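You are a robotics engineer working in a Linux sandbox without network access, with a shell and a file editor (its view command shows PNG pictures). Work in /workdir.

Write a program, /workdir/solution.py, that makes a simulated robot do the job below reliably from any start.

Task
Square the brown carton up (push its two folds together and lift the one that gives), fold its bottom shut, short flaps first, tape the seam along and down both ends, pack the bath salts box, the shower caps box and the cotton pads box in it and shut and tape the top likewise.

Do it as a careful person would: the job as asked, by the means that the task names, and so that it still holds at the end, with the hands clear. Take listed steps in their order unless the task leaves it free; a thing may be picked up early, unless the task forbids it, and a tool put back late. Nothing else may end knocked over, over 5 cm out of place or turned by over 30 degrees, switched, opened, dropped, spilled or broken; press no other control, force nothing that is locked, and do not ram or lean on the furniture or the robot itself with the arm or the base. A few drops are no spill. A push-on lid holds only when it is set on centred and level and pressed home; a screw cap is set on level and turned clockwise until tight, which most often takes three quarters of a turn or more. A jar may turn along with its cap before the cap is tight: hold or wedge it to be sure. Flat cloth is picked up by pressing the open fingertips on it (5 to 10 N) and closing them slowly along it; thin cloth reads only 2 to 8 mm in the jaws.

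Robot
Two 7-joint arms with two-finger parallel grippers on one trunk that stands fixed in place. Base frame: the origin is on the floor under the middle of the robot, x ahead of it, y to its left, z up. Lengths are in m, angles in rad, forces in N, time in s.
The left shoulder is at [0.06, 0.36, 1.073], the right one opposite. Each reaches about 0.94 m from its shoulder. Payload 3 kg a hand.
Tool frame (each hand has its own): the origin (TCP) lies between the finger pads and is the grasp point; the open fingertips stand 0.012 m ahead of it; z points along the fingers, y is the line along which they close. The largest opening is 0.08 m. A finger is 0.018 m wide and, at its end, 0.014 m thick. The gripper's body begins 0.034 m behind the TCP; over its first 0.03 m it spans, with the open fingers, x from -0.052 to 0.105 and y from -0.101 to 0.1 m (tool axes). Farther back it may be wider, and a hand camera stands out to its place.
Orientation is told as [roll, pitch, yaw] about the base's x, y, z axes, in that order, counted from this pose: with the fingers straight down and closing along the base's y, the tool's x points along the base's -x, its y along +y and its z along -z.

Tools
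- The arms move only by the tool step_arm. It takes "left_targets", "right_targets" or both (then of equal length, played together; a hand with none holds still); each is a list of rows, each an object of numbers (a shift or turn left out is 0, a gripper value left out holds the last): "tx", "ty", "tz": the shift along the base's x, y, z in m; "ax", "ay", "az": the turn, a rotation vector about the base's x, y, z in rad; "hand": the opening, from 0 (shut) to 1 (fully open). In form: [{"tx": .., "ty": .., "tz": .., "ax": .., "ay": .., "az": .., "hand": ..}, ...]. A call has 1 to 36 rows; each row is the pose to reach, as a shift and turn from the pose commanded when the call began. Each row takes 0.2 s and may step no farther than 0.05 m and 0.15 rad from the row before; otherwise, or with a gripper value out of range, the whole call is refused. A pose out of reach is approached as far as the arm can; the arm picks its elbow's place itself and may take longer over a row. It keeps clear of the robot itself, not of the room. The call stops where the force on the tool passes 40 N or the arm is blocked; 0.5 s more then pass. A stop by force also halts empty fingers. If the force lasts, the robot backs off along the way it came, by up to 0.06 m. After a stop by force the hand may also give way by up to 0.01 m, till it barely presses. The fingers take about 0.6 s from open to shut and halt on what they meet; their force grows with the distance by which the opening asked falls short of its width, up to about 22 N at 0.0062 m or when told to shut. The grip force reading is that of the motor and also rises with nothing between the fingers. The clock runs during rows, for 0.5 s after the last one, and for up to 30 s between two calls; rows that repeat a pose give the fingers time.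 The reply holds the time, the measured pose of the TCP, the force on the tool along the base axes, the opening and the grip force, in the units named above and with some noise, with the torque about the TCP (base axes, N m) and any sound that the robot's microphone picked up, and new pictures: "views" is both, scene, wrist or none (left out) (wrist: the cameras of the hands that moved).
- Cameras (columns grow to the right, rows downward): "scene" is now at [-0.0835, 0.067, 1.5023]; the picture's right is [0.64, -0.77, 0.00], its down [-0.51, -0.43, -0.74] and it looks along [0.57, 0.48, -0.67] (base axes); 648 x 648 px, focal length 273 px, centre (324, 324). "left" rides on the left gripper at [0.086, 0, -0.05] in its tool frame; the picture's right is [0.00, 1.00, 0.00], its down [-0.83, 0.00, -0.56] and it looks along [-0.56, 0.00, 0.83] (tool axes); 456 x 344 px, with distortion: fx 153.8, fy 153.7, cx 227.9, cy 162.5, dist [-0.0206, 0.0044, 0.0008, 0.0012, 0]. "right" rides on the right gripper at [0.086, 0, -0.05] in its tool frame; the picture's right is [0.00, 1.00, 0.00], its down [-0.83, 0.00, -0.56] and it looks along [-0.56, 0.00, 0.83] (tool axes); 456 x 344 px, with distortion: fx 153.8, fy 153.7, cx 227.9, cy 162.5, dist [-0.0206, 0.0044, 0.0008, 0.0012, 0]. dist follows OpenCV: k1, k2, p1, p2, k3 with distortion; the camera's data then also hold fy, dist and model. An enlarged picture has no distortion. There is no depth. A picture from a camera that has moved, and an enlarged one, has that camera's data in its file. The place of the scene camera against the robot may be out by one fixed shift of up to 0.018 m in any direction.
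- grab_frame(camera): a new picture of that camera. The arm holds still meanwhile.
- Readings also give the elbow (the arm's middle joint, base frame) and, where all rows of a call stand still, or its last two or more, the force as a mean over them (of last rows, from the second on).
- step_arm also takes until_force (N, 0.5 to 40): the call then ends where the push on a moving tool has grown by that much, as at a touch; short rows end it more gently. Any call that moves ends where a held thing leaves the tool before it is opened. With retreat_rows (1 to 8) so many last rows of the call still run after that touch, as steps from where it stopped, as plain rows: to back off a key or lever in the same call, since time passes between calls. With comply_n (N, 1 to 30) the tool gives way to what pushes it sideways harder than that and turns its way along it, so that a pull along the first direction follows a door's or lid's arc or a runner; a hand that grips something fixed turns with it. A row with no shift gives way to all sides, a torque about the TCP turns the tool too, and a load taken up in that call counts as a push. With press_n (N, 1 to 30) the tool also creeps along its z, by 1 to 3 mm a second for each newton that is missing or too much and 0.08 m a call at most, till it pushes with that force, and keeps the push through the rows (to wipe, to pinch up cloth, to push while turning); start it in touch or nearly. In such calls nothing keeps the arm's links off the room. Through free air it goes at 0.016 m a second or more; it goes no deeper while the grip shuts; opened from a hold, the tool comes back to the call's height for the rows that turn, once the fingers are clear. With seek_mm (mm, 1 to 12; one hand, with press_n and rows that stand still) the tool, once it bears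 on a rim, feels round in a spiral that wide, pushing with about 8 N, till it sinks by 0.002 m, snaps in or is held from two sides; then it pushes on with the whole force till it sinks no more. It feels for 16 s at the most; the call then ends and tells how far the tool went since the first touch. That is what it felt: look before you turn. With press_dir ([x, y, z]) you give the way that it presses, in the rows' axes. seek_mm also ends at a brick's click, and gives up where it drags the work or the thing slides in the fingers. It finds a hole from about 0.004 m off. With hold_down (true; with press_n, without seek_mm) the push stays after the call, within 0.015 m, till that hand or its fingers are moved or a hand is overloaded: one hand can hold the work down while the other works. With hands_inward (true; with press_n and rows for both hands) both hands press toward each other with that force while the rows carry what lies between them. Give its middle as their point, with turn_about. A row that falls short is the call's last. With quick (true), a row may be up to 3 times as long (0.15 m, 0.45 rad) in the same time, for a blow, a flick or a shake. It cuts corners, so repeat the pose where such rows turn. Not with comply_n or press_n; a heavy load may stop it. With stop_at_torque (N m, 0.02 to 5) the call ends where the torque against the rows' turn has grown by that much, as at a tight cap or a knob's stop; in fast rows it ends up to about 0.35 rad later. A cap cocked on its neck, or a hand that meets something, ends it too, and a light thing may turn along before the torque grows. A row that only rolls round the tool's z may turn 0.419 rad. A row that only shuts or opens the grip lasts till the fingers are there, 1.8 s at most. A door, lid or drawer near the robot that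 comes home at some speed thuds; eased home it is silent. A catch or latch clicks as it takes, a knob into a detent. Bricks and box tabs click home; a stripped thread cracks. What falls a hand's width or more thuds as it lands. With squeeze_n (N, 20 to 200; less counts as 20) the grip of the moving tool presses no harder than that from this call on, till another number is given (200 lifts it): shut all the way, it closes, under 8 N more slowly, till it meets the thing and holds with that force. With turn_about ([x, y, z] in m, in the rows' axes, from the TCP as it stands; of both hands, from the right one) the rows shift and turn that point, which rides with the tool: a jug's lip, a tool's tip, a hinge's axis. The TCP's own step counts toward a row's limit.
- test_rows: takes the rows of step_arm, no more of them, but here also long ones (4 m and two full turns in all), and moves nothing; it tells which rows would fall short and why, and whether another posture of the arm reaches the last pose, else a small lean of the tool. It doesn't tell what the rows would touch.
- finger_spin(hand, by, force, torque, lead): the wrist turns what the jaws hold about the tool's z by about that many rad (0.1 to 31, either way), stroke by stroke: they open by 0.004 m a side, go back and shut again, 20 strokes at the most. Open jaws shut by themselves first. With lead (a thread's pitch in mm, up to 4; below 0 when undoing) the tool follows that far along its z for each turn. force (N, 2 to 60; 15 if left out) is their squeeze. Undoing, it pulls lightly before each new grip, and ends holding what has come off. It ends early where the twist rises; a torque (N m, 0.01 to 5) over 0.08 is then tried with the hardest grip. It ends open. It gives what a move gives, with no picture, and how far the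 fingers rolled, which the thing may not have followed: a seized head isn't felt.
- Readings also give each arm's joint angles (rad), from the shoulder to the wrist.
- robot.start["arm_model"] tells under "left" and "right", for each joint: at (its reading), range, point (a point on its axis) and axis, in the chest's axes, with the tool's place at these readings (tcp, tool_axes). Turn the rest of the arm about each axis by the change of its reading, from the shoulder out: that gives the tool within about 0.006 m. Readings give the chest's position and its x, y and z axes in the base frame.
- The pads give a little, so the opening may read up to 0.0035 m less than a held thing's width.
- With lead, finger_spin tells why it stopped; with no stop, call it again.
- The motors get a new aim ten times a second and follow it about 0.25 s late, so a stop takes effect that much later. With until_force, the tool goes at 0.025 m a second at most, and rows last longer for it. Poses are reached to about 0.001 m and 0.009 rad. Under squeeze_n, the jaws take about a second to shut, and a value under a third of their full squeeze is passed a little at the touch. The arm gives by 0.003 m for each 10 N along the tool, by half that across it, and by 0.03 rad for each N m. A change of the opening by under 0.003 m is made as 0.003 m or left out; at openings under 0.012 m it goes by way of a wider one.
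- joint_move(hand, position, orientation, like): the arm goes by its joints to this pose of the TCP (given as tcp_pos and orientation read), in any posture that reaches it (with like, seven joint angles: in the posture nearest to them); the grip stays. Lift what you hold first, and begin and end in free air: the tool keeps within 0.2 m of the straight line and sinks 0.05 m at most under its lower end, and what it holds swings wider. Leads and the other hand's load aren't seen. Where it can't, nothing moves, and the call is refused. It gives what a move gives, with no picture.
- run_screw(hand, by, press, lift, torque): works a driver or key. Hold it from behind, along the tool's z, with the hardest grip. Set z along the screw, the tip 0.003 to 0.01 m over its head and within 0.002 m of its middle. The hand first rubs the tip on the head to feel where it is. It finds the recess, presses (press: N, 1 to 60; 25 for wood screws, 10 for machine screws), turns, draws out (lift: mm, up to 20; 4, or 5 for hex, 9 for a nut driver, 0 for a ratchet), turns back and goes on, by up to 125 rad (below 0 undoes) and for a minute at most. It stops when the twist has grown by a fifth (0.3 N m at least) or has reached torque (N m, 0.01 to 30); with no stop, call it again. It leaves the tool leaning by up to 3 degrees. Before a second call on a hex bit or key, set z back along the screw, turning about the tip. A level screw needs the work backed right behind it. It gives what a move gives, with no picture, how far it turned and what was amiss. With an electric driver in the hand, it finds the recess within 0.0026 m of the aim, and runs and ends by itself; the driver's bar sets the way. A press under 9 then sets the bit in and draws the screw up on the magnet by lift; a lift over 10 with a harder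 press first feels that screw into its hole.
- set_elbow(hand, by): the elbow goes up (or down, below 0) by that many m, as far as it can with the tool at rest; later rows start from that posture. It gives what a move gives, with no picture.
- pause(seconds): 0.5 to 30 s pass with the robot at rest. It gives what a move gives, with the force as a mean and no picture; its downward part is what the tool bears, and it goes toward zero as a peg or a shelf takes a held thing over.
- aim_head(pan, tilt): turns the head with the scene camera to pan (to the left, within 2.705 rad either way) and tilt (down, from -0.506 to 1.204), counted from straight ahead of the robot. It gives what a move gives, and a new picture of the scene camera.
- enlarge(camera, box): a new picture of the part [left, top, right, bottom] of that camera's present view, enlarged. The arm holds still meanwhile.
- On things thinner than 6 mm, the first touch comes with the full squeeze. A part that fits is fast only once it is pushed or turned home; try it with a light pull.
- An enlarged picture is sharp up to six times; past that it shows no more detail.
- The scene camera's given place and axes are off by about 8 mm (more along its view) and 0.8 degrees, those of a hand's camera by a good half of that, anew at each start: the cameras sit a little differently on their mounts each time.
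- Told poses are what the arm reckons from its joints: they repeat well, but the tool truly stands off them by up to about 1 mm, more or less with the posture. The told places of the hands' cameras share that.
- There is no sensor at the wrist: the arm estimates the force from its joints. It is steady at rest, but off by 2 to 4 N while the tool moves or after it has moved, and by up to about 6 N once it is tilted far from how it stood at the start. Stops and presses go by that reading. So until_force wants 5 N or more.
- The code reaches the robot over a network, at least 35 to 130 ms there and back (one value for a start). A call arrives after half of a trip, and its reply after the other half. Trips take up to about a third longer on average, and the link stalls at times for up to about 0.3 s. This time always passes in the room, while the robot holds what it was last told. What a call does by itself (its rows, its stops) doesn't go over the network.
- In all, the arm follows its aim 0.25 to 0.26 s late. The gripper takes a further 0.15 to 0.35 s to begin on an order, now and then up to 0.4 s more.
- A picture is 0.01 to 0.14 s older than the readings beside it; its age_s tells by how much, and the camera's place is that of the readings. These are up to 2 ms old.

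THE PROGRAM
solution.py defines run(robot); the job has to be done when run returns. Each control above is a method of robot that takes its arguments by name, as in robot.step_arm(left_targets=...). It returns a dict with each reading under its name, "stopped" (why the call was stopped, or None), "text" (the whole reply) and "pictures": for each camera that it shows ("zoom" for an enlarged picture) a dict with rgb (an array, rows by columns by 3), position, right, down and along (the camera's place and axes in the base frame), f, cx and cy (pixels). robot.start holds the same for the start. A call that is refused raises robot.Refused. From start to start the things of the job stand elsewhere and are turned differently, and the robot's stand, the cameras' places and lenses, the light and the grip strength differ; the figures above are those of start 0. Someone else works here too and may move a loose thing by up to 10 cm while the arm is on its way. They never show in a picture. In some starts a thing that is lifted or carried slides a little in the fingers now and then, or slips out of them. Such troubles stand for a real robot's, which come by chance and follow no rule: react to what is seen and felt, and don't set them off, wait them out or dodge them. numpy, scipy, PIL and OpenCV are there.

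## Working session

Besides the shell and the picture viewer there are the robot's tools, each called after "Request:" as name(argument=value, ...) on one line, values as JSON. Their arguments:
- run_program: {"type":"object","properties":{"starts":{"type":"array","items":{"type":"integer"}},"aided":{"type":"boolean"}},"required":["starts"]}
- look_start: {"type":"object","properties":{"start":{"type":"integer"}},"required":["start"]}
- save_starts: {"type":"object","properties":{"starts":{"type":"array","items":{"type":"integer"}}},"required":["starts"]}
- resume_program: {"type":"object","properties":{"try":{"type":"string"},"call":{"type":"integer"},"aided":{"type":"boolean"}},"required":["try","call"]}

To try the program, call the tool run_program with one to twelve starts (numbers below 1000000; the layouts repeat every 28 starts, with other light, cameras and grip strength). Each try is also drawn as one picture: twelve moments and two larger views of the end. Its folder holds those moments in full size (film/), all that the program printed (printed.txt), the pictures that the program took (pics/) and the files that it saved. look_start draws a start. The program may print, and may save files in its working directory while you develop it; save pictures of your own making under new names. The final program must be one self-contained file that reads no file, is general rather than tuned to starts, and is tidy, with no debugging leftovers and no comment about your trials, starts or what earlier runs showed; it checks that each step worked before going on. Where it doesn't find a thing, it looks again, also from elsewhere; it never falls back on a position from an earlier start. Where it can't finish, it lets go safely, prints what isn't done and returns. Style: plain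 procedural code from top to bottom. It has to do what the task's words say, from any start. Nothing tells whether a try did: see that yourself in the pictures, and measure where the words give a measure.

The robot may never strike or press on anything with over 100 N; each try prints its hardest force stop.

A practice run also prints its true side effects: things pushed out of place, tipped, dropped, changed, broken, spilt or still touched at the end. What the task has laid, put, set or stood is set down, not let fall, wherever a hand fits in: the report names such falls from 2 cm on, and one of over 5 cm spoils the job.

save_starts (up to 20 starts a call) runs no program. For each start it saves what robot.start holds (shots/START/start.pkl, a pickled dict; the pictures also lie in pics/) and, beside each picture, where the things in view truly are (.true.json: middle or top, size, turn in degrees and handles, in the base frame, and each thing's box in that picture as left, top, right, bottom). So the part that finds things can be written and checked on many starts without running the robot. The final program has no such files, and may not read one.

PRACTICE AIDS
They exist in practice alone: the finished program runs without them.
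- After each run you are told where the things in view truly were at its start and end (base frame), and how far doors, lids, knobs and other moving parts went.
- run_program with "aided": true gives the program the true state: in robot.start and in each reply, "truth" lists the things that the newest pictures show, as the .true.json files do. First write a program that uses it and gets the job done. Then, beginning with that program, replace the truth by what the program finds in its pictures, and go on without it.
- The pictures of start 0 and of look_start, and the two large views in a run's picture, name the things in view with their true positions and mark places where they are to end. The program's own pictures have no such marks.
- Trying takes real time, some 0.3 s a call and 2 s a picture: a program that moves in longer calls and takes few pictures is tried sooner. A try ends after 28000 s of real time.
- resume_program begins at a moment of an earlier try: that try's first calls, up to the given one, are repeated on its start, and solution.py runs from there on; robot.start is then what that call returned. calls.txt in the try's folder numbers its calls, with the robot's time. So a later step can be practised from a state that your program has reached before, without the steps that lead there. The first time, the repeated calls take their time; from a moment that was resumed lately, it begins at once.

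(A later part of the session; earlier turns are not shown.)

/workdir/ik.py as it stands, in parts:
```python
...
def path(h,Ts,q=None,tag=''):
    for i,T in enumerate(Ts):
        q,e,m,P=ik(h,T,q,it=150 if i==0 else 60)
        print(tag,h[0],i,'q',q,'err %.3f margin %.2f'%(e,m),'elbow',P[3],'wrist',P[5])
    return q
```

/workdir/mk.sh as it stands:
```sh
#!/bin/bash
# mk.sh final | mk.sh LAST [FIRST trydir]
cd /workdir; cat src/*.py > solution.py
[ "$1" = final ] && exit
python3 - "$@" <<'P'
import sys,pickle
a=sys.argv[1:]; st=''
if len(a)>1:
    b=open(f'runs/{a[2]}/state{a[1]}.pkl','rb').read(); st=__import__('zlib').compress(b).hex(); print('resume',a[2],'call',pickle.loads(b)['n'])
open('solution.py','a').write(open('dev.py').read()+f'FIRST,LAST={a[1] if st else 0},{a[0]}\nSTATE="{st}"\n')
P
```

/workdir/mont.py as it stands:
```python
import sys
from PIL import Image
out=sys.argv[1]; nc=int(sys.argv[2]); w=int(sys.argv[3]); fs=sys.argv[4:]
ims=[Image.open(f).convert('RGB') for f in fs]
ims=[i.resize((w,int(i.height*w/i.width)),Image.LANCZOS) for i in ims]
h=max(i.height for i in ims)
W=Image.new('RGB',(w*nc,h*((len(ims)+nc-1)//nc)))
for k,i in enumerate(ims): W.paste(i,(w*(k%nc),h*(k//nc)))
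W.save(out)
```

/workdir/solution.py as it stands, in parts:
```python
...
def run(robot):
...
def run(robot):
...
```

Request:
run_program(starts=[181,182,183,184])

```text
start 181: the program ran to its end; ended at 843 s after 350 calls; force stops 0; side effects: none; picture: runs/133_start181/film.png
truly, at the start (base frame, m): brown carton middle [0.657, -0.141, 0.749], turned -77.0 degrees; bath salts box middle [0.578, 0.057, 0.772], turned -108.0 degrees; brown carton inside top [0.616, -0.151, 0.82], turned -77.0 degrees; shower caps box middle [0.668, 0.214, 0.763], turned -118.0 degrees; cotton pads box middle [0.684, 0.069, 0.774], turned 17.0 degrees; brown carton back bottom flap middle [0.608, -0.296, 0.757], turned to 0.0 degrees (shut 90.0, open 0.0); brown carton back wall middle [0.69, -0.277, 0.757], turned to 178.0 degrees (shut 90.0, open 0.0); brown carton front bottom flap middle [0.576, -0.16, 0.749], turned to 0.0 degrees (shut 90.0, open 0.0); brown carton left bottom flap middle [0.571, -0.125, 0.755], turned to 0.0 degrees (shut 90.0, open 0.0); brown carton left wall middle [0.649, -0.107, 0.755], turned to 2.0 degrees (shut 90.0, open 0.0); brown carton back top flap middle [0.772, -0.257, 0.757], turned to 0.0 degrees (shut 90.0, open 0.0); brown carton front top flap middle [0.739, -0.121, 0.749], turned to 0.0 degrees (shut 90.0, open 0.0); brown carton left top flap middle [0.727, -0.088, 0.755], turned to 0.0 degrees (shut 90.0, open 0.0); red tape gun middle [0.763, -0.513, 0.776], turned 34.0 degrees
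truly, at the end (base frame, m): brown carton middle [0.635, -0.068, 0.797], turned -180.0 degrees; brown carton left top flap middle [0.702, 0.003, 0.841], turned to 90.0 degrees (shut 90.0, open 0.0); brown carton back top flap middle [0.627, 0.04, 0.845], turned to 90.3 degrees (shut 90.0, open 0.0); brown carton left wall middle [0.738, 0.005, 0.797], turned to 87.3 degrees (shut 90.0, open 0.0); brown carton back wall middle [0.627, 0.075, 0.797], turned to 92.7 degrees (shut 90.0, open 0.0); brown carton front top flap middle [0.634, -0.033, 0.845], turned to 90.3 degrees (shut 90.0, open 0.0); brown carton left bottom flap middle [0.702, 0.003, 0.752], turned to 89.7 degrees (shut 90.0, open 0.0); brown carton right top flap middle [0.56, 0.004, 0.841], turned to 90.0 degrees (shut 90.0, open 0.0); brown carton right wall middle [0.524, 0.003, 0.797], turned to 87.3 degrees (shut 90.0, open 0.0); leaflet middle [1.077, -0.164, 0.879], turned -82.0 degrees; red tape gun middle [0.76, -0.51, 0.776], turned 34.0 degrees
truly, parts that move: brown carton back bottom flap turns from 90 (shut) to 0 (open) degrees: 0 at the start, 0 to 90.4 on the way, 90 at the end; brown carton back wall turns from 90 (shut) to 0 (open) degrees: 178 at the start, 46.6 to 178 on the way, 92.7 at the end; brown carton front bottom flap turns from 90 (shut) to 0 (open) degrees: 0 at the start, -0.4 to 90.3 on the way, 90 at the end; brown carton left bottom flap turns from 90 (shut) to 0 (open) degrees: 0 at the start, 0 to 157 on the way, 89.7 at the end; brown carton left wall turns from 90 (shut) to 0 (open) degrees: 2 at the start, 2 to 133.4 on the way, 87.3 at the end; brown carton back top flap turns from 90 (shut) to 0 (open) degrees: 0 at the start, -88.5 to 90.3 on the way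, 90.3 at the end; brown carton front top flap turns from 90 (shut) to 0 (open) degrees: 0 at the start, -89.4 to 90.3 on the way, 90.3 at the end; brown carton left top flap turns from 90 (shut) to 0 (open) degrees: 0 at the start, 0 to 93.4 on the way, 90 at the end
The carton is packed, and taped at the bottom and the top.

start 182: the program ran to its end; ended at 943 s after 405 calls; force stops 1, the hardest at 40 N; side effects: none; picture: runs/133_start182/film.png
truly, at the start (base frame, m): brown carton middle [0.659, -0.011, 0.744], turned -91.0 degrees; bath salts box middle [0.495, 0.181, 0.767], turned -110.0 degrees; brown carton inside top [0.617, -0.01, 0.815], turned -91.0 degrees; shower caps box middle [0.786, 0.264, 0.758], turned 165.0 degrees; cotton pads box middle [0.651, 0.192, 0.769], turned 157.0 degrees; brown carton back bottom flap middle [0.574, -0.15, 0.752], turned to 0.0 degrees (shut 90.0, open 0.0); brown carton front bottom flap middle [0.575, -0.01, 0.744], turned to 0.0 degrees (shut 90.0, open 0.0); brown carton back wall middle [0.658, -0.151, 0.752], turned to 178.0 degrees (shut 90.0, open 0.0); brown carton left bottom flap middle [0.579, 0.025, 0.75], turned to 0.0 degrees (shut 90.0, open 0.0); brown carton left wall middle [0.659, 0.024, 0.75], turned to 2.0 degrees (shut 90.0, open 0.0); brown carton back top flap middle [0.741, -0.152, 0.752], turned to 0.0 degrees (shut 90.0, open 0.0); brown carton front top flap middle [0.743, -0.012, 0.744], turned to 0.0 degrees (shut 90.0, open 0.0); brown carton left top flap middle [0.739, 0.024, 0.75], turned to 0.0 degrees (shut 90.0, open 0.0)
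truly, at the end (base frame, m): brown carton middle [0.633, -0.071, 0.792], turned 179.0 degrees; brown carton left top flap middle [0.702, -0.001, 0.836], turned to 90.0 degrees (shut 90.0, open 0.0); brown carton back top flap middle [0.629, 0.037, 0.84], turned to 90.3 degrees (shut 90.0, open 0.0); brown carton left wall middle [0.738, 0.0, 0.792], turned to 87.2 degrees (shut 90.0, open 0.0); brown carton back wall middle [0.629, 0.073, 0.792], turned to 92.8 degrees (shut 90.0, open 0.0); brown carton front top flap middle [0.634, -0.035, 0.84], turned to 90.3 degrees (shut 90.0, open 0.0); brown carton left bottom flap middle [0.702, -0.001, 0.747], turned to 89.7 degrees (shut 90.0, open 0.0); brown carton right top flap middle [0.56, 0.004, 0.836], turned to 90.0 degrees (shut 90.0, open 0.0); leaflet middle [0.995, -0.017, 0.874], turned -86.0 degrees; brown carton right wall middle [0.524, 0.003, 0.792], turned to 87.2 degrees (shut 90.0, open 0.0); red tape gun middle [0.762, -0.442, 0.771], turned 30.0 degrees
truly, parts that move: brown carton back bottom flap turns from 90 (shut) to 0 (open) degrees: 0 at the start, 0 to 90.3 on the way, 90 at the end; brown carton front bottom flap turns from 90 (shut) to 0 (open) degrees: 0 at the start, -0.4 to 90.4 on the way, 90 at the end; brown carton back wall turns from 90 (shut) to 0 (open) degrees: 178 at the start, 47.1 to 178 on the way, 92.8 at the end; brown carton left bottom flap turns from 90 (shut) to 0 (open) degrees: 0 at the start, 0 to 162.6 on the way, 89.7 at the end; brown carton left wall turns from 90 (shut) to 0 (open) degrees: 2 at the start, 2 to 132.9 on the way, 87.2 at the end; brown carton back top flap turns from 90 (shut) to 0 (open) degrees: 0 at the start, -89 to 90.3 on the way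, 90.3 at the end; brown carton front top flap turns from 90 (shut) to 0 (open) degrees: 0 at the start, -67.7 to 90.3 on the way, 90.3 at the end; brown carton left top flap turns from 90 (shut) to 0 (open) degrees: 0 at the start, 0 to 93.4 on the way, 90 at the end
146 lay_strip:1335<tape:1392<run:1561 | row 36 (right hand): the held thing left the tool []
236 put_gun_down:1286<tape:1394<run:1561 | row 23 (right hand): the held thing left the tool []
237 withdraw:262<stand_aside:270<tape:1395 | row 1 (right hand): the force on the tool passed its limit at 40 N (the reading []
The carton is packed, and taped at the bottom and the top.

start 183: the program ran to its end; ended at 1034 s after 426 calls; force stops 0; side effects: none; picture: runs/133_start183/film.png
truly, at the start (base frame, m): brown carton middle [0.718, -0.211, 0.732], turned -100.0 degrees; bath salts box middle [0.757, 0.215, 0.756], turned -137.0 degrees; brown carton inside top [0.676, -0.204, 0.804], turned -100.0 degrees; shower caps box middle [0.691, 0.049, 0.747], turned 39.0 degrees; cotton pads box middle [0.867, -0.006, 0.758], turned -70.0 degrees; brown carton back bottom flap middle [0.612, -0.335, 0.741], turned to 0.0 degrees (shut 90.0, open 0.0); brown carton right bottom flap middle [0.609, -0.37, 0.735], turned to -0.0 degrees (shut 90.0, open 0.0); brown carton front bottom flap middle [0.635, -0.197, 0.732], turned to 0.0 degrees (shut 90.0, open 0.0); brown carton back wall middle [0.694, -0.349, 0.741], turned to 178.0 degrees (shut 90.0, open 0.0); brown carton left bottom flap middle [0.645, -0.163, 0.739], turned to 0.0 degrees (shut 90.0, open 0.0); brown carton left wall middle [0.723, -0.177, 0.739], turned to 2.0 degrees (shut 90.0, open 0.0); brown carton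 back top flap middle [0.777, -0.363, 0.741], turned to 0.0 degrees (shut 90.0, open 0.0); brown carton left top flap middle [0.802, -0.19, 0.739], turned to 0.0 degrees (shut 90.0, open 0.0)
truly, at the end (base frame, m): brown carton middle [0.691, 0.063, 0.78], turned -8.0 degrees; brown carton right top flap middle [0.754, -0.019, 0.825], turned to 90.0 degrees (shut 90.0, open 0.0); brown carton front top flap middle [0.686, 0.028, 0.828], turned to 90.3 degrees (shut 90.0, open 0.0); brown carton right wall middle [0.79, -0.023, 0.78], turned to 87.8 degrees (shut 90.0, open 0.0); brown carton back top flap middle [0.681, -0.045, 0.828], turned to 90.3 degrees (shut 90.0, open 0.0); brown carton right bottom flap middle [0.754, -0.019, 0.736], turned to 89.7 degrees (shut 90.0, open 0.0); brown carton left top flap middle [0.613, 0.002, 0.825], turned to 90.0 degrees (shut 90.0, open 0.0); brown carton back wall middle [0.677, -0.08, 0.78], turned to 92.2 degrees (shut 90.0, open 0.0); brown carton left wall middle [0.578, 0.006, 0.78], turned to 87.8 degrees (shut 90.0, open 0.0); leaflet middle [1.059, -0.282, 0.863], turned -109.0 degrees
truly, parts that move: brown carton back bottom flap turns from 90 (shut) to 0 (open) degrees: 0 at the start, 0 to 90.5 on the way, 90 at the end; brown carton right bottom flap turns from 90 (shut) to 0 (open) degrees: -0 at the start, -0 to 154.4 on the way, 89.7 at the end; brown carton front bottom flap turns from 90 (shut) to 0 (open) degrees: 0 at the start, 0 to 90.5 on the way, 90 at the end; brown carton back wall turns from 90 (shut) to 0 (open) degrees: 178 at the start, 46.8 to 178 on the way, 92.2 at the end; brown carton left bottom flap turns from 90 (shut) to 0 (open) degrees: 0 at the start, 0 to 157.3 on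 the way, 89.7 at the end; brown carton left wall turns from 90 (shut) to 0 (open) degrees: 2 at the start, 2 to 133.2 on the way, 87.8 at the end; brown carton back top flap turns from 90 (shut) to 0 (open) degrees: 0 at the start, -87.8 to 90.3 on the way, 90.3 at the end; brown carton left top flap turns from 90 (shut) to 0 (open) degrees: 0 at the start, 0 to 116.2 on the way, 90 at the end
58 park_box:832<make_room:855<run:1561 | row 4 (left hand): the held thing left the tool []
111 park_box:832<make_room:855<run:1561 | row 16 (left hand): the held thing left the tool []
298 put_in:1491<pack:1510<run:1561 | row 9 (left hand): the held thing left the tool ['heard: thud']
The carton is packed, and taped at the bottom and the top.

start 184: the program ran to its end; ended at 880 s after 354 calls; force stops 0; side effects: none; picture: runs/133_start184/film.png
truly, at the start (base frame, m): brown carton middle [0.693, -0.146, 0.741], turned -97.0 degrees; bath salts box middle [0.627, 0.09, 0.764], turned 158.0 degrees; brown carton inside top [0.652, -0.141, 0.813], turned -97.0 degrees; shower caps box middle [0.636, 0.223, 0.755], turned 13.0 degrees; cotton pads box middle [0.779, 0.185, 0.766], turned -93.0 degrees; brown carton back bottom flap middle [0.594, -0.276, 0.75], turned to 0.0 degrees (shut 90.0, open 0.0); brown carton front bottom flap middle [0.61, -0.137, 0.741], turned to 0.0 degrees (shut 90.0, open 0.0); brown carton back wall middle [0.677, -0.285, 0.75], turned to 178.0 degrees (shut 90.0, open 0.0); brown carton left bottom flap middle [0.618, -0.102, 0.747], turned to 0.0 degrees (shut 90.0, open 0.0); brown carton left wall middle [0.698, -0.112, 0.747], turned to 2.0 degrees (shut 90.0, open 0.0); brown carton back top flap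 middle [0.76, -0.295, 0.75], turned to 0.0 degrees (shut 90.0, open 0.0); brown carton front top flap middle [0.777, -0.156, 0.741], turned to 0.0 degrees (shut 90.0, open 0.0); red tape gun middle [0.72, -0.474, 0.768], turned 9.0 degrees; brown carton left top flap middle [0.777, -0.121, 0.747], turned to 0.0 degrees (shut 90.0, open 0.0)
truly, at the end (base frame, m): brown carton middle [0.635, -0.069, 0.789], turned 178.0 degrees; brown carton left top flap middle [0.707, 0.0, 0.833], turned to 90.0 degrees (shut 90.0, open 0.0); brown carton back top flap middle [0.635, 0.039, 0.837], turned to 90.3 degrees (shut 90.0, open 0.0); brown carton left wall middle [0.742, 0.0, 0.789], turned to 88.3 degrees (shut 90.0, open 0.0); brown carton back wall middle [0.636, 0.075, 0.789], turned to 91.7 degrees (shut 90.0, open 0.0); brown carton front top flap middle [0.636, -0.033, 0.837], turned to 90.3 degrees (shut 90.0, open 0.0); brown carton left bottom flap middle [0.707, 0.0, 0.745], turned to 89.7 degrees (shut 90.0, open 0.0); brown carton right top flap middle [0.564, 0.006, 0.833], turned to 90.0 degrees (shut 90.0, open 0.0); brown carton right wall middle [0.529, 0.006, 0.789], turned to 88.3 degrees (shut 90.0, open 0.0); leaflet middle [1.039, -0.039, 0.872], turned -79.0 degrees; red tape gun middle [0.719, -0.47, 0.768], turned 9.0 degrees
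truly, parts that move: brown carton back bottom flap turns from 90 (shut) to 0 (open) degrees: 0 at the start, 0 to 90.6 on the way, 90 at the end; brown carton front bottom flap turns from 90 (shut) to 0 (open) degrees: 0 at the start, 0 to 90.5 on the way, 90 at the end; brown carton back wall turns from 90 (shut) to 0 (open) degrees: 178 at the start, 47.7 to 178 on the way, 91.7 at the end; brown carton left bottom flap turns from 90 (shut) to 0 (open) degrees: 0 at the start, 0 to 154.3 on the way, 89.7 at the end; brown carton left wall turns from 90 (shut) to 0 (open) degrees: 2 at the start, 2 to 132.3 on the way, 88.3 at the end; brown carton back top flap turns from 90 (shut) to 0 (open) degrees: 0 at the start, -88.5 to 90.3 on the way, 90.3 at the end; brown carton front top flap turns from 90 (shut) to 0 (open) degrees: 0 at the start, -65.4 to 90.3 on the way, 90.3 at the end; brown carton left top flap turns from 90 (shut) to 0 (open) degrees: 0 at the start, 0 to 93.3 on the way, 90 at the end
The carton is packed, and taped at the bottom and the top.
```

```bash
cd /workdir && ./mk.sh final; python3 lint.py; cmp solution.py runs/132_start180/solution.py && echo "restored: same as run 132"
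python3 - <<'E'
import glob,os,subprocess
D=sorted(glob.glob('runs/133_start*'))
n=lambda p:int(os.path.basename(p).split('_')[0])
far=[glob.glob(d+'/**/far_wall.png',recursive=True)[0] for d in D]
near=[sorted(glob.glob(d+'/pics/*_zoom.png'))[-3] for d in D]
inside=[[p for p in sorted(glob.glob(d+'/pics/*_left.png')) if n(p)>100][-2] for d in D]
subprocess.run(['python3','mont.py','pics/far133.png','4','340',*far,*near,*inside])
E
```

```text
unused set()
undefined set()
long []
1567 lines
restored: same as run 132
```

View /workdir/pics/far133.png

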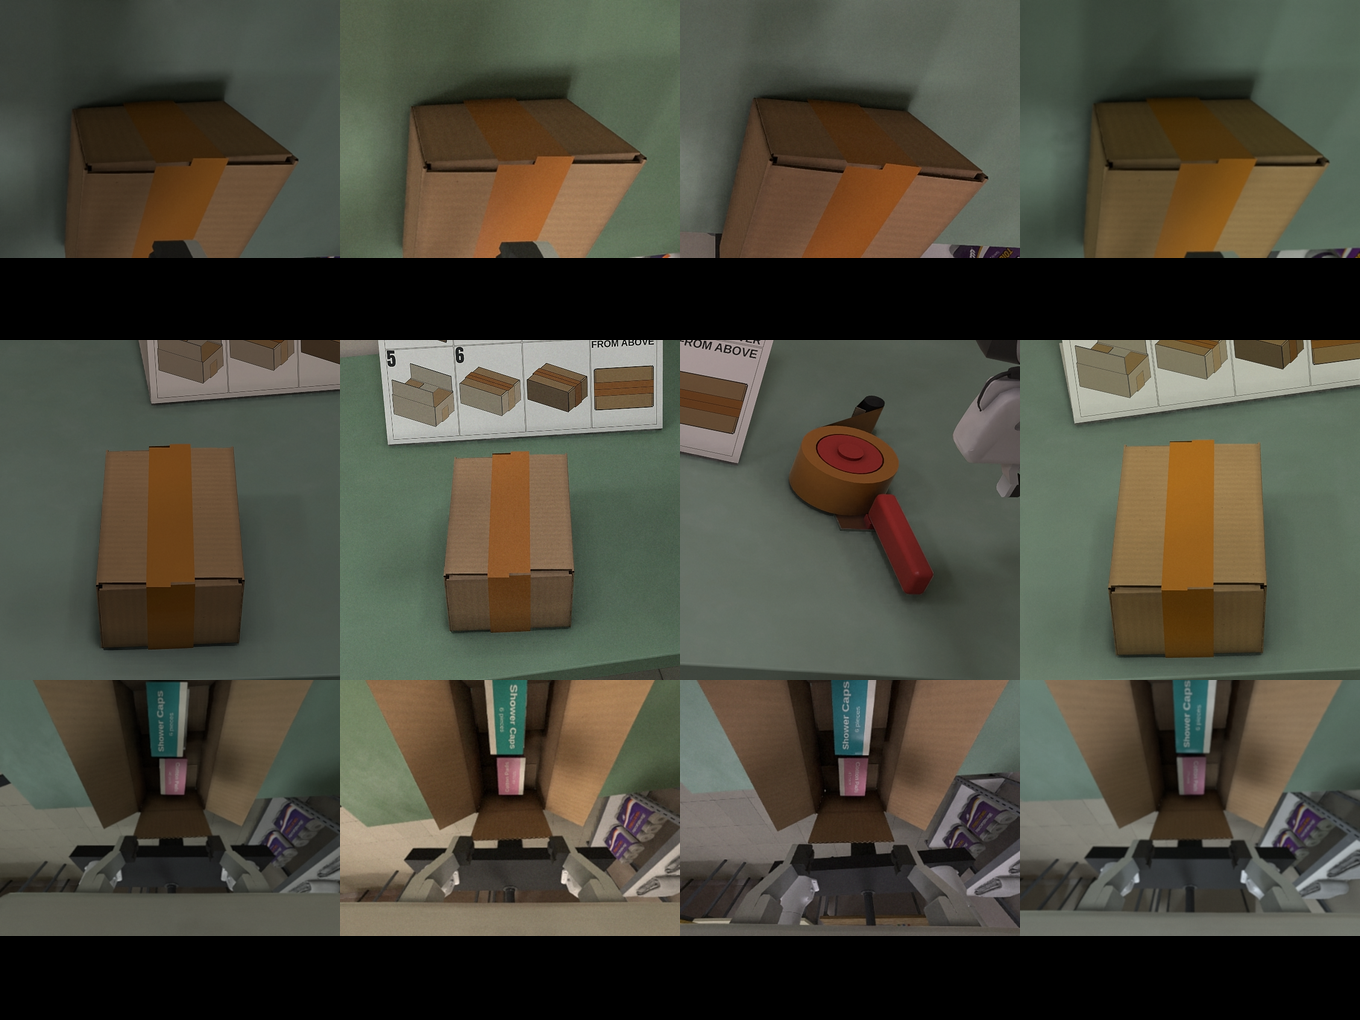

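Request:
run_program(starts=[185,186,187,188,189,190,191,192,193,194])

```text
start 185: the program ran to its end; ended at 848 s after 368 calls; force stops 0; side effects: none; picture: runs/134_start185/film.png
truly, at the start (base frame, m): brown carton middle [0.604, -0.347, 0.751], turned -74.0 degrees; bath salts box middle [0.72, 0.155, 0.774], turned 47.0 degrees; brown carton inside top [0.564, -0.358, 0.823], turned -74.0 degrees; shower caps box middle [0.867, -0.086, 0.765], turned -9.0 degrees; cotton pads box middle [0.64, -0.108, 0.776], turned 27.0 degrees; brown carton back bottom flap middle [0.562, -0.504, 0.76], turned to 0.0 degrees (shut 90.0, open 0.0); brown carton front bottom flap middle [0.524, -0.37, 0.751], turned to 0.0 degrees (shut 90.0, open 0.0); brown carton left bottom flap middle [0.518, -0.335, 0.757], turned to 0.0 degrees (shut 90.0, open 0.0); brown carton back wall middle [0.643, -0.481, 0.76], turned to 178.0 degrees (shut 90.0, open 0.0); brown carton left wall middle [0.594, -0.313, 0.757], turned to 2.0 degrees (shut 90.0, open 0.0); brown carton back top flap middle [0.723, -0.458, 0.76], turned to 0.0 degrees (shut 90.0, open 0.0); brown carton front top flap middle [0.685, -0.324, 0.751], turned to 0.0 degrees (shut 90.0, open 0.0); brown carton left top flap middle [0.671, -0.291, 0.757], turned to 0.0 degrees (shut 90.0, open 0.0); red tape gun middle [0.681, -0.724, 0.778], turned -3.0 degrees
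truly, at the end (base frame, m): brown carton middle [0.621, -0.006, 0.799], turned 3.0 degrees; bath salts box middle [0.676, -0.077, 0.781], turned 2.0 degrees; shower caps box middle [0.676, -0.069, 0.822], turned 2.0 degrees; cotton pads box middle [0.579, -0.083, 0.783], turned -178.0 degrees; brown carton front top flap middle [0.623, -0.041, 0.847], turned to 90.3 degrees (shut 90.0, open 0.0); brown carton back top flap middle [0.63, -0.113, 0.847], turned to 90.3 degrees (shut 90.0, open 0.0)
truly, parts that move: brown carton back bottom flap turns from 90 (shut) to 0 (open) degrees: 0 at the start, 0 to 90.4 on the way, 90 at the end; brown carton front bottom flap turns from 90 (shut) to 0 (open) degrees: 0 at the start, 0 to 90.5 on the way, 90 at the end; brown carton left bottom flap turns from 90 (shut) to 0 (open) degrees: 0 at the start, 0 to 155 on the way, 89.7 at the end; brown carton back wall turns from 90 (shut) to 0 (open) degrees: 178 at the start, 47.3 to 178 on the way, 91.6 at the end; brown carton left wall turns from 90 (shut) to 0 (open) degrees: 2 at the start, 2 to 132.7 on the way, 88.5 at the end; brown carton back top flap turns from 90 (shut) to 0 (open) degrees: 0 at the start, -87.7 to 90.3 on the way, 90.3 at the end; brown carton front top flap turns from 90 (shut) to 0 (open) degrees: 0 at the start, -88.4 to 90.3 on the way, 90.3 at the end; brown carton left top flap turns from 90 (shut) to 0 (open) degrees: 0 at the start, 0 to 116.5 on the way, 90 at the end
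The carton is packed, and taped at the bottom and the top.

start 186: the program ran to its end; ended at 842 s after 375 calls; force stops 0; side effects: none; picture: runs/134_start186/film.png
truly, at the start (base frame, m): brown carton middle [0.667, -0.239, 0.732], turned -123.0 degrees; bath salts box middle [0.544, 0.004, 0.756], turned 43.0 degrees; brown carton inside top [0.632, -0.216, 0.804], turned -123.0 degrees; shower caps box middle [0.74, 0.032, 0.747], turned 3.0 degrees; cotton pads box middle [0.731, -0.048, 0.758], turned -14.0 degrees; brown carton back bottom flap middle [0.52, -0.311, 0.741], turned to 0.0 degrees (shut 90.0, open 0.0); brown carton back wall middle [0.591, -0.356, 0.741], turned to 178.0 degrees (shut 90.0, open 0.0); brown carton front bottom flap middle [0.597, -0.193, 0.732], turned to 0.0 degrees (shut 90.0, open 0.0); brown carton left bottom flap middle [0.619, -0.166, 0.739], turned to 0.0 degrees (shut 90.0, open 0.0); brown carton back top flap middle [0.661, -0.402, 0.741], turned to 0.0 degrees (shut 90.0, open 0.0); brown carton left wall middle [0.686, -0.209, 0.739], turned to 2.0 degrees (shut 90.0, open 0.0); brown carton front top flap middle [0.737, -0.285, 0.732], turned to 0.0 degrees (shut 90.0, open 0.0); brown carton left top flap middle [0.753, -0.253, 0.739], turned to 0.0 degrees (shut 90.0, open 0.0); red tape gun middle [0.615, -0.616, 0.76], turned 17.0 degrees
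truly, at the end (base frame, m): brown carton middle [0.634, -0.072, 0.78], turned -180.0 degrees; bath salts box middle [0.683, -0.002, 0.763], turned 0.0 degrees; shower caps box middle [0.68, 0.006, 0.804], turned -2.0 degrees; cotton pads box middle [0.588, -0.003, 0.765], turned 179.0 degrees; red tape gun middle [0.613, -0.613, 0.76], turned 16.0 degrees; brown carton back top flap middle [0.627, 0.036, 0.828], turned to 90.3 degrees (shut 90.0, open 0.0); brown carton front top flap middle [0.634, -0.036, 0.828], turned to 90.3 degrees (shut 90.0, open 0.0); brown carton back wall middle [0.627, 0.071, 0.78], turned to 92.8 degrees (shut 90.0, open 0.0)
truly, parts that move: brown carton back bottom flap turns from 90 (shut) to 0 (open) degrees: 0 at the start, 0 to 90.4 on the way, 90 at the end; brown carton back wall turns from 90 (shut) to 0 (open) degrees: 178 at the start, 47.2 to 178 on the way, 92.8 at the end; brown carton front bottom flap turns from 90 (shut) to 0 (open) degrees: 0 at the start, 0 to 90.4 on the way, 90 at the end; brown carton left bottom flap turns from 90 (shut) to 0 (open) degrees: 0 at the start, 0 to 154.4 on the way, 89.7 at the end; brown carton back top flap turns from 90 (shut) to 0 (open) degrees: 0 at the start, -88.8 to 90.3 on the way, 90.3 at the end; brown carton left wall turns from 90 (shut) to 0 (open) degrees: 2 at the start, 2 to 132.8 on the way, 87.2 at the end; brown carton front top flap turns from 90 (shut) to 0 (open) degrees: 0 at the start, -67.8 to 90.3 on the way, 90.3 at the end; brown carton left top flap turns from 90 (shut) to 0 (open) degrees: 0 at the start, 0 to 93.3 on the way, 90 at the end
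The carton is packed, and taped at the bottom and the top.

start 187: the program ran to its end; ended at 820 s after 354 calls; force stops 0; side effects: none; picture: runs/134_start187/film.png
truly, at the start (base frame, m): brown carton middle [0.71, -0.013, 0.737], turned -93.0 degrees; bath salts box middle [0.647, 0.186, 0.76], turned 106.0 degrees; brown carton inside top [0.668, -0.011, 0.808], turned -93.0 degrees; shower caps box middle [0.738, 0.254, 0.751], turned 147.0 degrees; cotton pads box middle [0.876, 0.204, 0.762], turned -23.0 degrees; brown carton back bottom flap middle [0.619, -0.148, 0.745], turned to 0.0 degrees (shut 90.0, open 0.0); brown carton front bottom flap middle [0.627, -0.008, 0.737], turned to 0.0 degrees (shut 90.0, open 0.0); brown carton left bottom flap middle [0.633, 0.026, 0.743], turned to 0.0 degrees (shut 90.0, open 0.0); brown carton back wall middle [0.702, -0.153, 0.745], turned to 178.0 degrees (shut 90.0, open 0.0); brown carton left wall middle [0.712, 0.022, 0.743], turned to 2.0 degrees (shut 90.0, open 0.0); brown carton back top flap middle [0.786, -0.158, 0.745], turned to 0.0 degrees (shut 90.0, open 0.0); brown carton front top flap middle [0.794, -0.018, 0.737], turned to 0.0 degrees (shut 90.0, open 0.0); brown carton left top flap middle [0.792, 0.017, 0.743], turned to 0.0 degrees (shut 90.0, open 0.0)
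truly, at the end (base frame, m): brown carton middle [0.633, -0.069, 0.785], turned 180.0 degrees; bath salts box middle [0.683, 0.0, 0.767], turned 180.0 degrees; shower caps box middle [0.682, -0.005, 0.808], turned 179.0 degrees; cotton pads box middle [0.583, 0.0, 0.769], turned 179.0 degrees; brown carton back top flap middle [0.628, 0.038, 0.833], turned to 90.3 degrees (shut 90.0, open 0.0); brown carton back wall middle [0.628, 0.074, 0.785], turned to 92.7 degrees (shut 90.0, open 0.0); brown carton front top flap middle [0.634, -0.034, 0.833], turned to 90.3 degrees (shut 90.0, open 0.0)
truly, parts that move: brown carton back bottom flap turns from 90 (shut) to 0 (open) degrees: 0 at the start, 0 to 90.4 on the way, 90 at the end; brown carton front bottom flap turns from 90 (shut) to 0 (open) degrees: 0 at the start, -0.5 to 90.5 on the way, 90 at the end; brown carton left bottom flap turns from 90 (shut) to 0 (open) degrees: 0 at the start, 0 to 157.9 on the way, 89.7 at the end; brown carton back wall turns from 90 (shut) to 0 (open) degrees: 178 at the start, 46 to 178 on the way, 92.7 at the end; brown carton left wall turns from 90 (shut) to 0 (open) degrees: 2 at the start, 2 to 134 on the way, 87.3 at the end; brown carton back top flap turns from 90 (shut) to 0 (open) degrees: 0 at the start, -88.5 to 90.3 on the way, 90.3 at the end; brown carton front top flap turns from 90 (shut) to 0 (open) degrees: 0 at the start, -66.8 to 90.3 on the way, 90.3 at the end; brown carton left top flap turns from 90 (shut) to 0 (open) degrees: 0 at the start, 0 to 93.2 on the way, 90 at the end
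The carton is packed, and taped at the bottom and the top.

start 188: the program ran to its end; ended at 809 s after 362 calls; force stops 0; side effects: none; picture: runs/134_start188/film.png
truly, at the start (base frame, m): bath salts box middle [0.674, 0.093, 0.766], turned -123.0 degrees; brown carton inside top [0.667, -0.116, 0.814], turned -96.0 degrees; shower caps box middle [0.708, 0.252, 0.757], turned 159.0 degrees; cotton pads box middle [0.86, 0.141, 0.768], turned 135.0 degrees; brown carton back bottom flap middle [0.612, -0.251, 0.751], turned to 0.0 degrees (shut 90.0, open 0.0); brown carton back wall middle [0.695, -0.26, 0.751], turned to 178.0 degrees (shut 90.0, open 0.0); brown carton front bottom flap middle [0.626, -0.112, 0.742], turned to 0.0 degrees (shut 90.0, open 0.0); brown carton left bottom flap middle [0.633, -0.078, 0.749], turned to 0.0 degrees (shut 90.0, open 0.0); brown carton back top flap middle [0.779, -0.268, 0.751], turned to 0.0 degrees (shut 90.0, open 0.0); brown carton left wall middle [0.713, -0.086, 0.749], turned to 2.0 degrees (shut 90.0, open 0.0); brown carton front top flap middle [0.793, -0.129, 0.742], turned to 0.0 degrees (shut 90.0, open 0.0); brown carton left top flap middle [0.792, -0.093, 0.749], turned to 0.0 degrees (shut 90.0, open 0.0); red tape gun middle [0.741, -0.507, 0.77], turned 35.0 degrees; leaflet middle [1.021, -0.203, 0.873], turned -91.0 degrees
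truly, at the end (base frame, m): brown carton middle [0.634, -0.064, 0.791], turned 179.0 degrees; shower caps box middle [0.682, 0.003, 0.814], turned 179.0 degrees; cotton pads box middle [0.587, 0.005, 0.775], turned -1.0 degrees; red tape gun middle [0.739, -0.502, 0.77], turned 34.0 degrees; brown carton back top flap middle [0.629, 0.044, 0.839], turned to 90.3 degrees (shut 90.0, open 0.0); brown carton back wall middle [0.629, 0.079, 0.791], turned to 92.8 degrees (shut 90.0, open 0.0)
truly, parts that move: brown carton back bottom flap turns from 90 (shut) to 0 (open) degrees: 0 at the start, 0 to 90.4 on the way, 90 at the end; brown carton back wall turns from 90 (shut) to 0 (open) degrees: 178 at the start, 47 to 178 on the way, 92.8 at the end; brown carton front bottom flap turns from 90 (shut) to 0 (open) degrees: 0 at the start, -0.4 to 90.5 on the way, 90 at the end; brown carton left bottom flap turns from 90 (shut) to 0 (open) degrees: 0 at the start, 0 to 158.7 on the way, 89.7 at the end; brown carton back top flap turns from 90 (shut) to 0 (open) degrees: 0 at the start, -88.6 to 90.3 on the way, 90.3 at the end; brown carton left wall turns from 90 (shut) to 0 (open) degrees: 2 at the start, 2 to 133 on the way, 87.2 at the end; brown carton front top flap turns from 90 (shut) to 0 (open) degrees: 0 at the start, -66.6 to 90.3 on the way, 90.3 at the end; brown carton left top flap turns from 90 (shut) to 0 (open) degrees: 0 at the start, 0 to 93.2 on the way, 90 at the end
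The carton is packed, and taped at the bottom and the top.

start 189: the program ran to its end; ended at 749 s after 331 calls; force stops 0; side effects: none; picture: runs/134_start189/film.png
truly, at the start (base frame, m): brown carton middle [0.697, -0.04, 0.733], turned -99.0 degrees; bath salts box middle [0.573, 0.207, 0.756], turned -72.0 degrees; brown carton inside top [0.655, -0.034, 0.804], turned -99.0 degrees; shower caps box middle [0.554, 0.363, 0.747], turned -92.0 degrees; cotton pads box middle [0.728, 0.231, 0.758], turned -113.0 degrees; brown carton back bottom flap middle [0.593, -0.166, 0.741], turned to 0.0 degrees (shut 90.0, open 0.0); brown carton back wall middle [0.676, -0.179, 0.741], turned to 178.0 degrees (shut 90.0, open 0.0); brown carton front bottom flap middle [0.614, -0.028, 0.733], turned to 0.0 degrees (shut 90.0, open 0.0); brown carton back top flap middle [0.759, -0.191, 0.741], turned to 0.0 degrees (shut 90.0, open 0.0); brown carton left bottom flap middle [0.623, 0.006, 0.739], turned to 0.0 degrees (shut 90.0, open 0.0); brown carton left wall middle [0.702, -0.005, 0.739], turned to 2.0 degrees (shut 90.0, open 0.0); red tape gun middle [0.729, -0.391, 0.76], turned 25.0 degrees; brown carton front top flap middle [0.78, -0.053, 0.733], turned to 0.0 degrees (shut 90.0, open 0.0); brown carton left top flap middle [0.781, -0.017, 0.739], turned to 0.0 degrees (shut 90.0, open 0.0)
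truly, at the end (base frame, m): brown carton middle [0.636, -0.037, 0.781], turned -177.0 degrees; bath salts box middle [0.681, 0.033, 0.763], turned 3.0 degrees; shower caps box middle [0.681, 0.041, 0.804], turned 3.0 degrees; cotton pads box middle [0.583, 0.029, 0.765], turned -178.0 degrees; red tape gun middle [0.73, -0.389, 0.76], turned 27.0 degrees; brown carton back top flap middle [0.623, 0.07, 0.829], turned to 90.3 degrees (shut 90.0, open 0.0); brown carton front top flap middle [0.634, -0.001, 0.829], turned to 90.3 degrees (shut 90.0, open 0.0); brown carton back wall middle [0.621, 0.106, 0.781], turned to 92.7 degrees (shut 90.0, open 0.0)
truly, parts that move: brown carton back bottom flap turns from 90 (shut) to 0 (open) degrees: 0 at the start, 0 to 90.5 on the way, 90 at the end; brown carton back wall turns from 90 (shut) to 0 (open) degrees: 178 at the start, 46.8 to 178 on the way, 92.7 at the end; brown carton front bottom flap turns from 90 (shut) to 0 (open) degrees: 0 at the start, -0.5 to 90.4 on the way, 90 at the end; brown carton back top flap turns from 90 (shut) to 0 (open) degrees: 0 at the start, -88.2 to 90.3 on the way, 90.3 at the end; brown carton left bottom flap turns from 90 (shut) to 0 (open) degrees: 0 at the start, 0 to 151.9 on the way, 89.7 at the end; brown carton left wall turns from 90 (shut) to 0 (open) degrees: 2 at the start, 2 to 133.2 on the way, 87.3 at the end; brown carton front top flap turns from 90 (shut) to 0 (open) degrees: 0 at the start, -66.8 to 90.3 on the way, 90.3 at the end; brown carton left top flap turns from 90 (shut) to 0 (open) degrees: 0 at the start, 0 to 93.3 on the way, 90 at the end
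The carton is packed, and taped at the bottom and the top.

start 190: the program ran to its end; ended at 977 s after 420 calls; force stops 0; side effects: none; picture: runs/134_start190/film.png
truly, at the start (base frame, m): brown carton middle [0.713, -0.351, 0.745], turned -73.0 degrees; bath salts box middle [0.769, -0.098, 0.769], turned 121.0 degrees; brown carton inside top [0.673, -0.364, 0.817], turned -73.0 degrees; shower caps box middle [0.785, 0.062, 0.76], turned 11.0 degrees; cotton pads box middle [0.905, -0.104, 0.771], turned 134.0 degrees; brown carton front bottom flap middle [0.633, -0.376, 0.745], turned to 0.0 degrees (shut 90.0, open 0.0); brown carton left bottom flap middle [0.627, -0.341, 0.752], turned to 0.0 degrees (shut 90.0, open 0.0); brown carton back bottom flap middle [0.673, -0.51, 0.754], turned to 0.0 degrees (shut 90.0, open 0.0); brown carton left wall middle [0.703, -0.318, 0.752], turned to 2.0 degrees (shut 90.0, open 0.0); brown carton back wall middle [0.754, -0.485, 0.754], turned to 178.0 degrees (shut 90.0, open 0.0); brown carton left top flap middle [0.78, -0.295, 0.752], turned to 0.0 degrees (shut 90.0, open 0.0); brown carton front top flap middle [0.794, -0.327, 0.745], turned to 0.0 degrees (shut 90.0, open 0.0); brown carton back top flap middle [0.834, -0.461, 0.754], turned to 0.0 degrees (shut 90.0, open 0.0)
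truly, at the end (base frame, m): brown carton middle [0.644, -0.038, 0.793], turned -1.0 degrees; shower caps box middle [0.693, -0.115, 0.817], turned -2.0 degrees; cotton pads box middle [0.597, -0.111, 0.778], turned -2.0 degrees; brown carton front top flap middle [0.643, -0.074, 0.841], turned to 90.3 degrees (shut 90.0, open 0.0)
truly, parts that move: brown carton front bottom flap turns from 90 (shut) to 0 (open) degrees: 0 at the start, -0.1 to 90.6 on the way, 90 at the end; brown carton left bottom flap turns from 90 (shut) to 0 (open) degrees: 0 at the start, 0 to 158.4 on the way, 89.7 at the end; brown carton back bottom flap turns from 90 (shut) to 0 (open) degrees: 0 at the start, 0 to 90.5 on the way, 90 at the end; brown carton left wall turns from 90 (shut) to 0 (open) degrees: 2 at the start, 2 to 133.6 on the way, 88.7 at the end; brown carton back wall turns from 90 (shut) to 0 (open) degrees: 178 at the start, 46.4 to 178 on the way, 91.3 at the end; brown carton left top flap turns from 90 (shut) to 0 (open) degrees: 0 at the start, 0 to 116.2 on the way, 90 at the end; brown carton front top flap turns from 90 (shut) to 0 (open) degrees: 0 at the start, -88.6 to 90.3 on the way, 90.3 at the end; brown carton back top flap turns from 90 (shut) to 0 (open) degrees: 0 at the start, -88 to 90.3 on the way, 90.3 at the end
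The carton is packed, and taped at the bottom and the top.

start 191: the program ran to its end; ended at 905 s after 416 calls; force stops 0; side effects: none; picture: runs/134_start191/film.png
truly, at the start (base frame, m): brown carton middle [0.601, -0.017, 0.75], turned -2.0 degrees; bath salts box middle [0.731, 0.353, 0.773], turned -9.0 degrees; brown carton inside top [0.6, -0.06, 0.821], turned -2.0 degrees; shower caps box middle [0.628, 0.212, 0.764], turned -74.0 degrees; cotton pads box middle [0.75, 0.226, 0.775], turned 36.0 degrees; brown carton left bottom flap middle [0.564, -0.096, 0.756], turned to 0.0 degrees (shut 90.0, open 0.0); brown carton front bottom flap middle [0.599, -0.101, 0.75], turned to 0.0 degrees (shut 90.0, open 0.0); brown carton left wall middle [0.566, -0.016, 0.756], turned to 2.0 degrees (shut 90.0, open 0.0); brown carton back bottom flap middle [0.739, -0.105, 0.759], turned to 0.0 degrees (shut 90.0, open 0.0); brown carton left top flap middle [0.568, 0.064, 0.756], turned to 0.0 degrees (shut 90.0, open 0.0); brown carton back wall middle [0.741, -0.022, 0.759], turned to 178.0 degrees (shut 90.0, open 0.0); brown carton front top flap middle [0.604, 0.066, 0.75], turned to 0.0 degrees (shut 90.0, open 0.0); brown carton back top flap middle [0.744, 0.062, 0.759], turned to 0.0 degrees (shut 90.0, open 0.0); red tape gun middle [0.76, -0.379, 0.777], turned -1.0 degrees
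truly, at the end (base frame, m): brown carton middle [0.634, -0.067, 0.798], turned 179.0 degrees; bath salts box middle [0.681, 0.001, 0.78], turned -9.0 degrees; shower caps box middle [0.683, 0.006, 0.821], turned -1.0 degrees; cotton pads box middle [0.586, 0.004, 0.782], turned 179.0 degrees; red tape gun middle [0.761, -0.375, 0.777], turned 1.0 degrees; brown carton back top flap middle [0.629, 0.041, 0.846], turned to 90.3 degrees (shut 90.0, open 0.0); brown carton back wall middle [0.63, 0.076, 0.798], turned to 92.7 degrees (shut 90.0, open 0.0)
truly, parts that move: brown carton left bottom flap turns from 90 (shut) to 0 (open) degrees: 0 at the start, 0 to 154.1 on the way, 89.7 at the end; brown carton front bottom flap turns from 90 (shut) to 0 (open) degrees: 0 at the start, 0 to 90.4 on the way, 90 at the end; brown carton left wall turns from 90 (shut) to 0 (open) degrees: 2 at the start, 2 to 133.1 on the way, 87.3 at the end; brown carton back bottom flap turns from 90 (shut) to 0 (open) degrees: 0 at the start, 0 to 90.4 on the way, 90 at the end; brown carton left top flap turns from 90 (shut) to 0 (open) degrees: 0 at the start, 0 to 93.2 on the way, 90 at the end; brown carton back wall turns from 90 (shut) to 0 (open) degrees: 178 at the start, 46.9 to 178 on the way, 92.7 at the end; brown carton front top flap turns from 90 (shut) to 0 (open) degrees: 0 at the start, -88.6 to 90.3 on the way, 90.3 at the end; brown carton back top flap turns from 90 (shut) to 0 (open) degrees: 0 at the start, -88.4 to 90.3 on the way, 90.3 at the end
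The carton is packed, and taped at the bottom and the top.

start 192: the program ran to its end; ended at 483 s after 257 calls; force stops 0; side effects: none; picture: runs/134_start192/film.png
truly, at the start (base frame, m): brown carton middle [0.614, -0.174, 0.749], turned -54.0 degrees; bath salts box middle [0.587, 0.235, 0.772], turned 30.0 degrees; brown carton inside top [0.58, -0.199, 0.82], turned -54.0 degrees; shower caps box middle [0.744, 0.204, 0.763], turned -137.0 degrees; cotton pads box middle [0.637, 0.118, 0.774], turned -79.0 degrees; brown carton left bottom flap middle [0.529, -0.192, 0.755], turned to 0.0 degrees (shut 90.0, open 0.0); brown carton front bottom flap middle [0.546, -0.223, 0.749], turned to 0.0 degrees (shut 90.0, open 0.0); brown carton back bottom flap middle [0.628, -0.337, 0.758], turned to 0.0 degrees (shut 90.0, open 0.0); brown carton left wall middle [0.594, -0.146, 0.755], turned to 2.0 degrees (shut 90.0, open 0.0); brown carton back wall middle [0.696, -0.288, 0.758], turned to 178.0 degrees (shut 90.0, open 0.0); brown carton left top flap middle [0.659, -0.099, 0.755], turned to 0.0 degrees (shut 90.0, open 0.0); brown carton front top flap middle [0.682, -0.125, 0.749], turned to 0.0 degrees (shut 90.0, open 0.0); brown carton back top flap middle [0.764, -0.239, 0.758], turned to 0.0 degrees (shut 90.0, open 0.0)
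truly, at the end (base frame, m): brown carton middle [0.615, -0.072, 0.866], turned 0.0 degrees; bath salts box middle [0.489, 0.4, 0.772], turned 0.0 degrees; brown carton inside top [0.615, 0.0, 0.908], turned 0.0 degrees; shower caps box middle [0.599, 0.41, 0.763], turned -180.0 degrees; cotton pads box middle [0.536, 0.3, 0.774], turned 0.0 degrees
truly, parts that move: brown carton left bottom flap turns from 90 (shut) to 0 (open) degrees: 0 at the start, 0 to 156.1 on the way, 94.2 at the end; brown carton front bottom flap turns from 90 (shut) to 0 (open) degrees: 0 at the start, -0.3 to 86.8 on the way, 49.7 at the end; brown carton back bottom flap turns from 90 (shut) to 0 (open) degrees: 0 at the start, 0 to 86.9 on the way, 44.7 at the end; brown carton left wall turns from 90 (shut) to 0 (open) degrees: 2 at the start, 2 to 132.4 on the way, 87.2 at the end; brown carton back wall turns from 90 (shut) to 0 (open) degrees: 178 at the start, 47.6 to 178 on the way, 92.8 at the end; brown carton left top flap turns from 90 (shut) to 0 (open) degrees: 0 at the start, 0 to 0.4 on the way, 0.4 at the end; brown carton front top flap turns from 90 (shut) to 0 (open) degrees: 0 at the start, 0 to 0.9 on the way, 0.5 at the end; brown carton back top flap turns from 90 (shut) to 0 (open) degrees: 0 at the start, 0 to 3.3 on the way, 1.1 at the end
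Given up: a pose is out of reach. Not done: tape the bottom; turn the carton over; pack the three boxes; fold the top shut; tape the top; leave the tape gun where it was.

start 193: the program ran to its end; ended at 886 s after 392 calls; force stops 0; side effects: none; picture: runs/134_start193/film.png
truly, at the start (base frame, m): brown carton middle [0.647, 0.075, 0.751], turned -81.0 degrees; bath salts box middle [0.603, 0.236, 0.774], turned 9.0 degrees; brown carton inside top [0.606, 0.069, 0.823], turned -81.0 degrees; shower caps box middle [0.57, 0.32, 0.765], turned -11.0 degrees; cotton pads box middle [0.708, 0.4, 0.776], turned 18.0 degrees; brown carton back bottom flap middle [0.586, -0.076, 0.76], turned to 0.0 degrees (shut 90.0, open 0.0); brown carton back wall middle [0.669, -0.063, 0.76], turned to 178.0 degrees (shut 90.0, open 0.0); brown carton front bottom flap middle [0.564, 0.062, 0.751], turned to 0.0 degrees (shut 90.0, open 0.0); brown carton left bottom flap middle [0.563, 0.097, 0.757], turned to 0.0 degrees (shut 90.0, open 0.0); brown carton back top flap middle [0.752, -0.05, 0.76], turned to 0.0 degrees (shut 90.0, open 0.0); brown carton left wall middle [0.642, 0.11, 0.757], turned to 2.0 degrees (shut 90.0, open 0.0); brown carton front top flap middle [0.73, 0.088, 0.751], turned to 0.0 degrees (shut 90.0, open 0.0); brown carton left top flap middle [0.721, 0.122, 0.757], turned to 0.0 degrees (shut 90.0, open 0.0); red tape gun middle [0.838, -0.249, 0.778], turned 42.0 degrees
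truly, at the end (base frame, m): brown carton middle [0.634, -0.07, 0.799], turned -180.0 degrees; shower caps box middle [0.681, 0.003, 0.822], turned -1.0 degrees; cotton pads box middle [0.584, -0.002, 0.783], turned 179.0 degrees; brown carton back top flap middle [0.627, 0.037, 0.847], turned to 90.3 degrees (shut 90.0, open 0.0); brown carton front top flap middle [0.633, -0.035, 0.847], turned to 90.3 degrees (shut 90.0, open 0.0); brown carton back wall middle [0.627, 0.073, 0.799], turned to 92.7 degrees (shut 90.0, open 0.0)
truly, parts that move: brown carton back bottom flap turns from 90 (shut) to 0 (open) degrees: 0 at the start, 0 to 90.4 on the way, 90 at the end; brown carton back wall turns from 90 (shut) to 0 (open) degrees: 178 at the start, 47.7 to 178 on the way, 92.7 at the end; brown carton front bottom flap turns from 90 (shut) to 0 (open) degrees: 0 at the start, 0 to 90.4 on the way, 90 at the end; brown carton left bottom flap turns from 90 (shut) to 0 (open) degrees: 0 at the start, 0 to 151.7 on the way, 89.7 at the end; brown carton back top flap turns from 90 (shut) to 0 (open) degrees: 0 at the start, -88.3 to 90.3 on the way, 90.3 at the end; brown carton left wall turns from 90 (shut) to 0 (open) degrees: 2 at the start, 2 to 132.3 on the way, 87.3 at the end; brown carton front top flap turns from 90 (shut) to 0 (open) degrees: 0 at the start, -66.3 to 90.3 on the way, 90.3 at the end; brown carton left top flap turns from 90 (shut) to 0 (open) degrees: 0 at the start, 0 to 93.2 on the way, 90 at the end
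The carton is packed, and taped at the bottom and the top.

start 194: the program ran to its end; ended at 785 s after 353 calls; force stops 0; side effects: none; picture: runs/134_start194/film.png
truly, at the start (base frame, m): brown carton middle [0.661, 0.061, 0.745], turned -51.0 degrees; bath salts box middle [0.488, 0.233, 0.769], turned -175.0 degrees; brown carton inside top [0.629, 0.035, 0.817], turned -51.0 degrees; shower caps box middle [0.521, 0.413, 0.76], turned 144.0 degrees; cotton pads box middle [0.67, 0.285, 0.771], turned 110.0 degrees; brown carton left bottom flap middle [0.577, 0.039, 0.752], turned to 0.0 degrees (shut 90.0, open 0.0); brown carton front bottom flap middle [0.596, 0.009, 0.745], turned to 0.0 degrees (shut 90.0, open 0.0); brown carton left wall middle [0.639, 0.089, 0.752], turned to 2.0 degrees (shut 90.0, open 0.0); brown carton back bottom flap middle [0.684, -0.1, 0.754], turned to 0.0 degrees (shut 90.0, open 0.0); brown carton left top flap middle [0.702, 0.139, 0.752], turned to 0.0 degrees (shut 90.0, open 0.0)
truly, at the end (base frame, m): brown carton middle [0.638, -0.048, 0.793], turned -179.0 degrees; bath salts box middle [0.685, 0.024, 0.776], turned -179.0 degrees; shower caps box middle [0.685, 0.016, 0.817], turned -178.0 degrees; cotton pads box middle [0.585, 0.02, 0.778], turned 2.0 degrees; brown carton front top flap middle [0.637, -0.013, 0.841], turned to 90.3 degrees (shut 90.0, open 0.0)
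truly, parts that move: brown carton left bottom flap turns from 90 (shut) to 0 (open) degrees: 0 at the start, 0 to 158.8 on the way, 89.7 at the end; brown carton front bottom flap turns from 90 (shut) to 0 (open) degrees: 0 at the start, 0 to 90.5 on the way, 90 at the end; brown carton left wall turns from 90 (shut) to 0 (open) degrees: 2 at the start, 2 to 133.2 on the way, 87.3 at the end; brown carton back bottom flap turns from 90 (shut) to 0 (open) degrees: 0 at the start, 0 to 90.4 on the way, 90 at the end; brown carton left top flap turns from 90 (shut) to 0 (open) degrees: 0 at the start, 0 to 93.3 on the way, 90 at the end; brown carton front top flap turns from 90 (shut) to 0 (open) degrees: 0 at the start, -88.2 to 90.3 on the way, 90.3 at the end; brown carton back wall turns from 90 (shut) to 0 (open) degrees: 178 at the start, 46.8 to 178 on the way, 92.7 at the end; brown carton back top flap turns from 90 (shut) to 0 (open) degrees: 0 at the start, -88.5 to 90.3 on the way, 90.3 at the end
The carton is packed, and taped at the bottom and the top.
```

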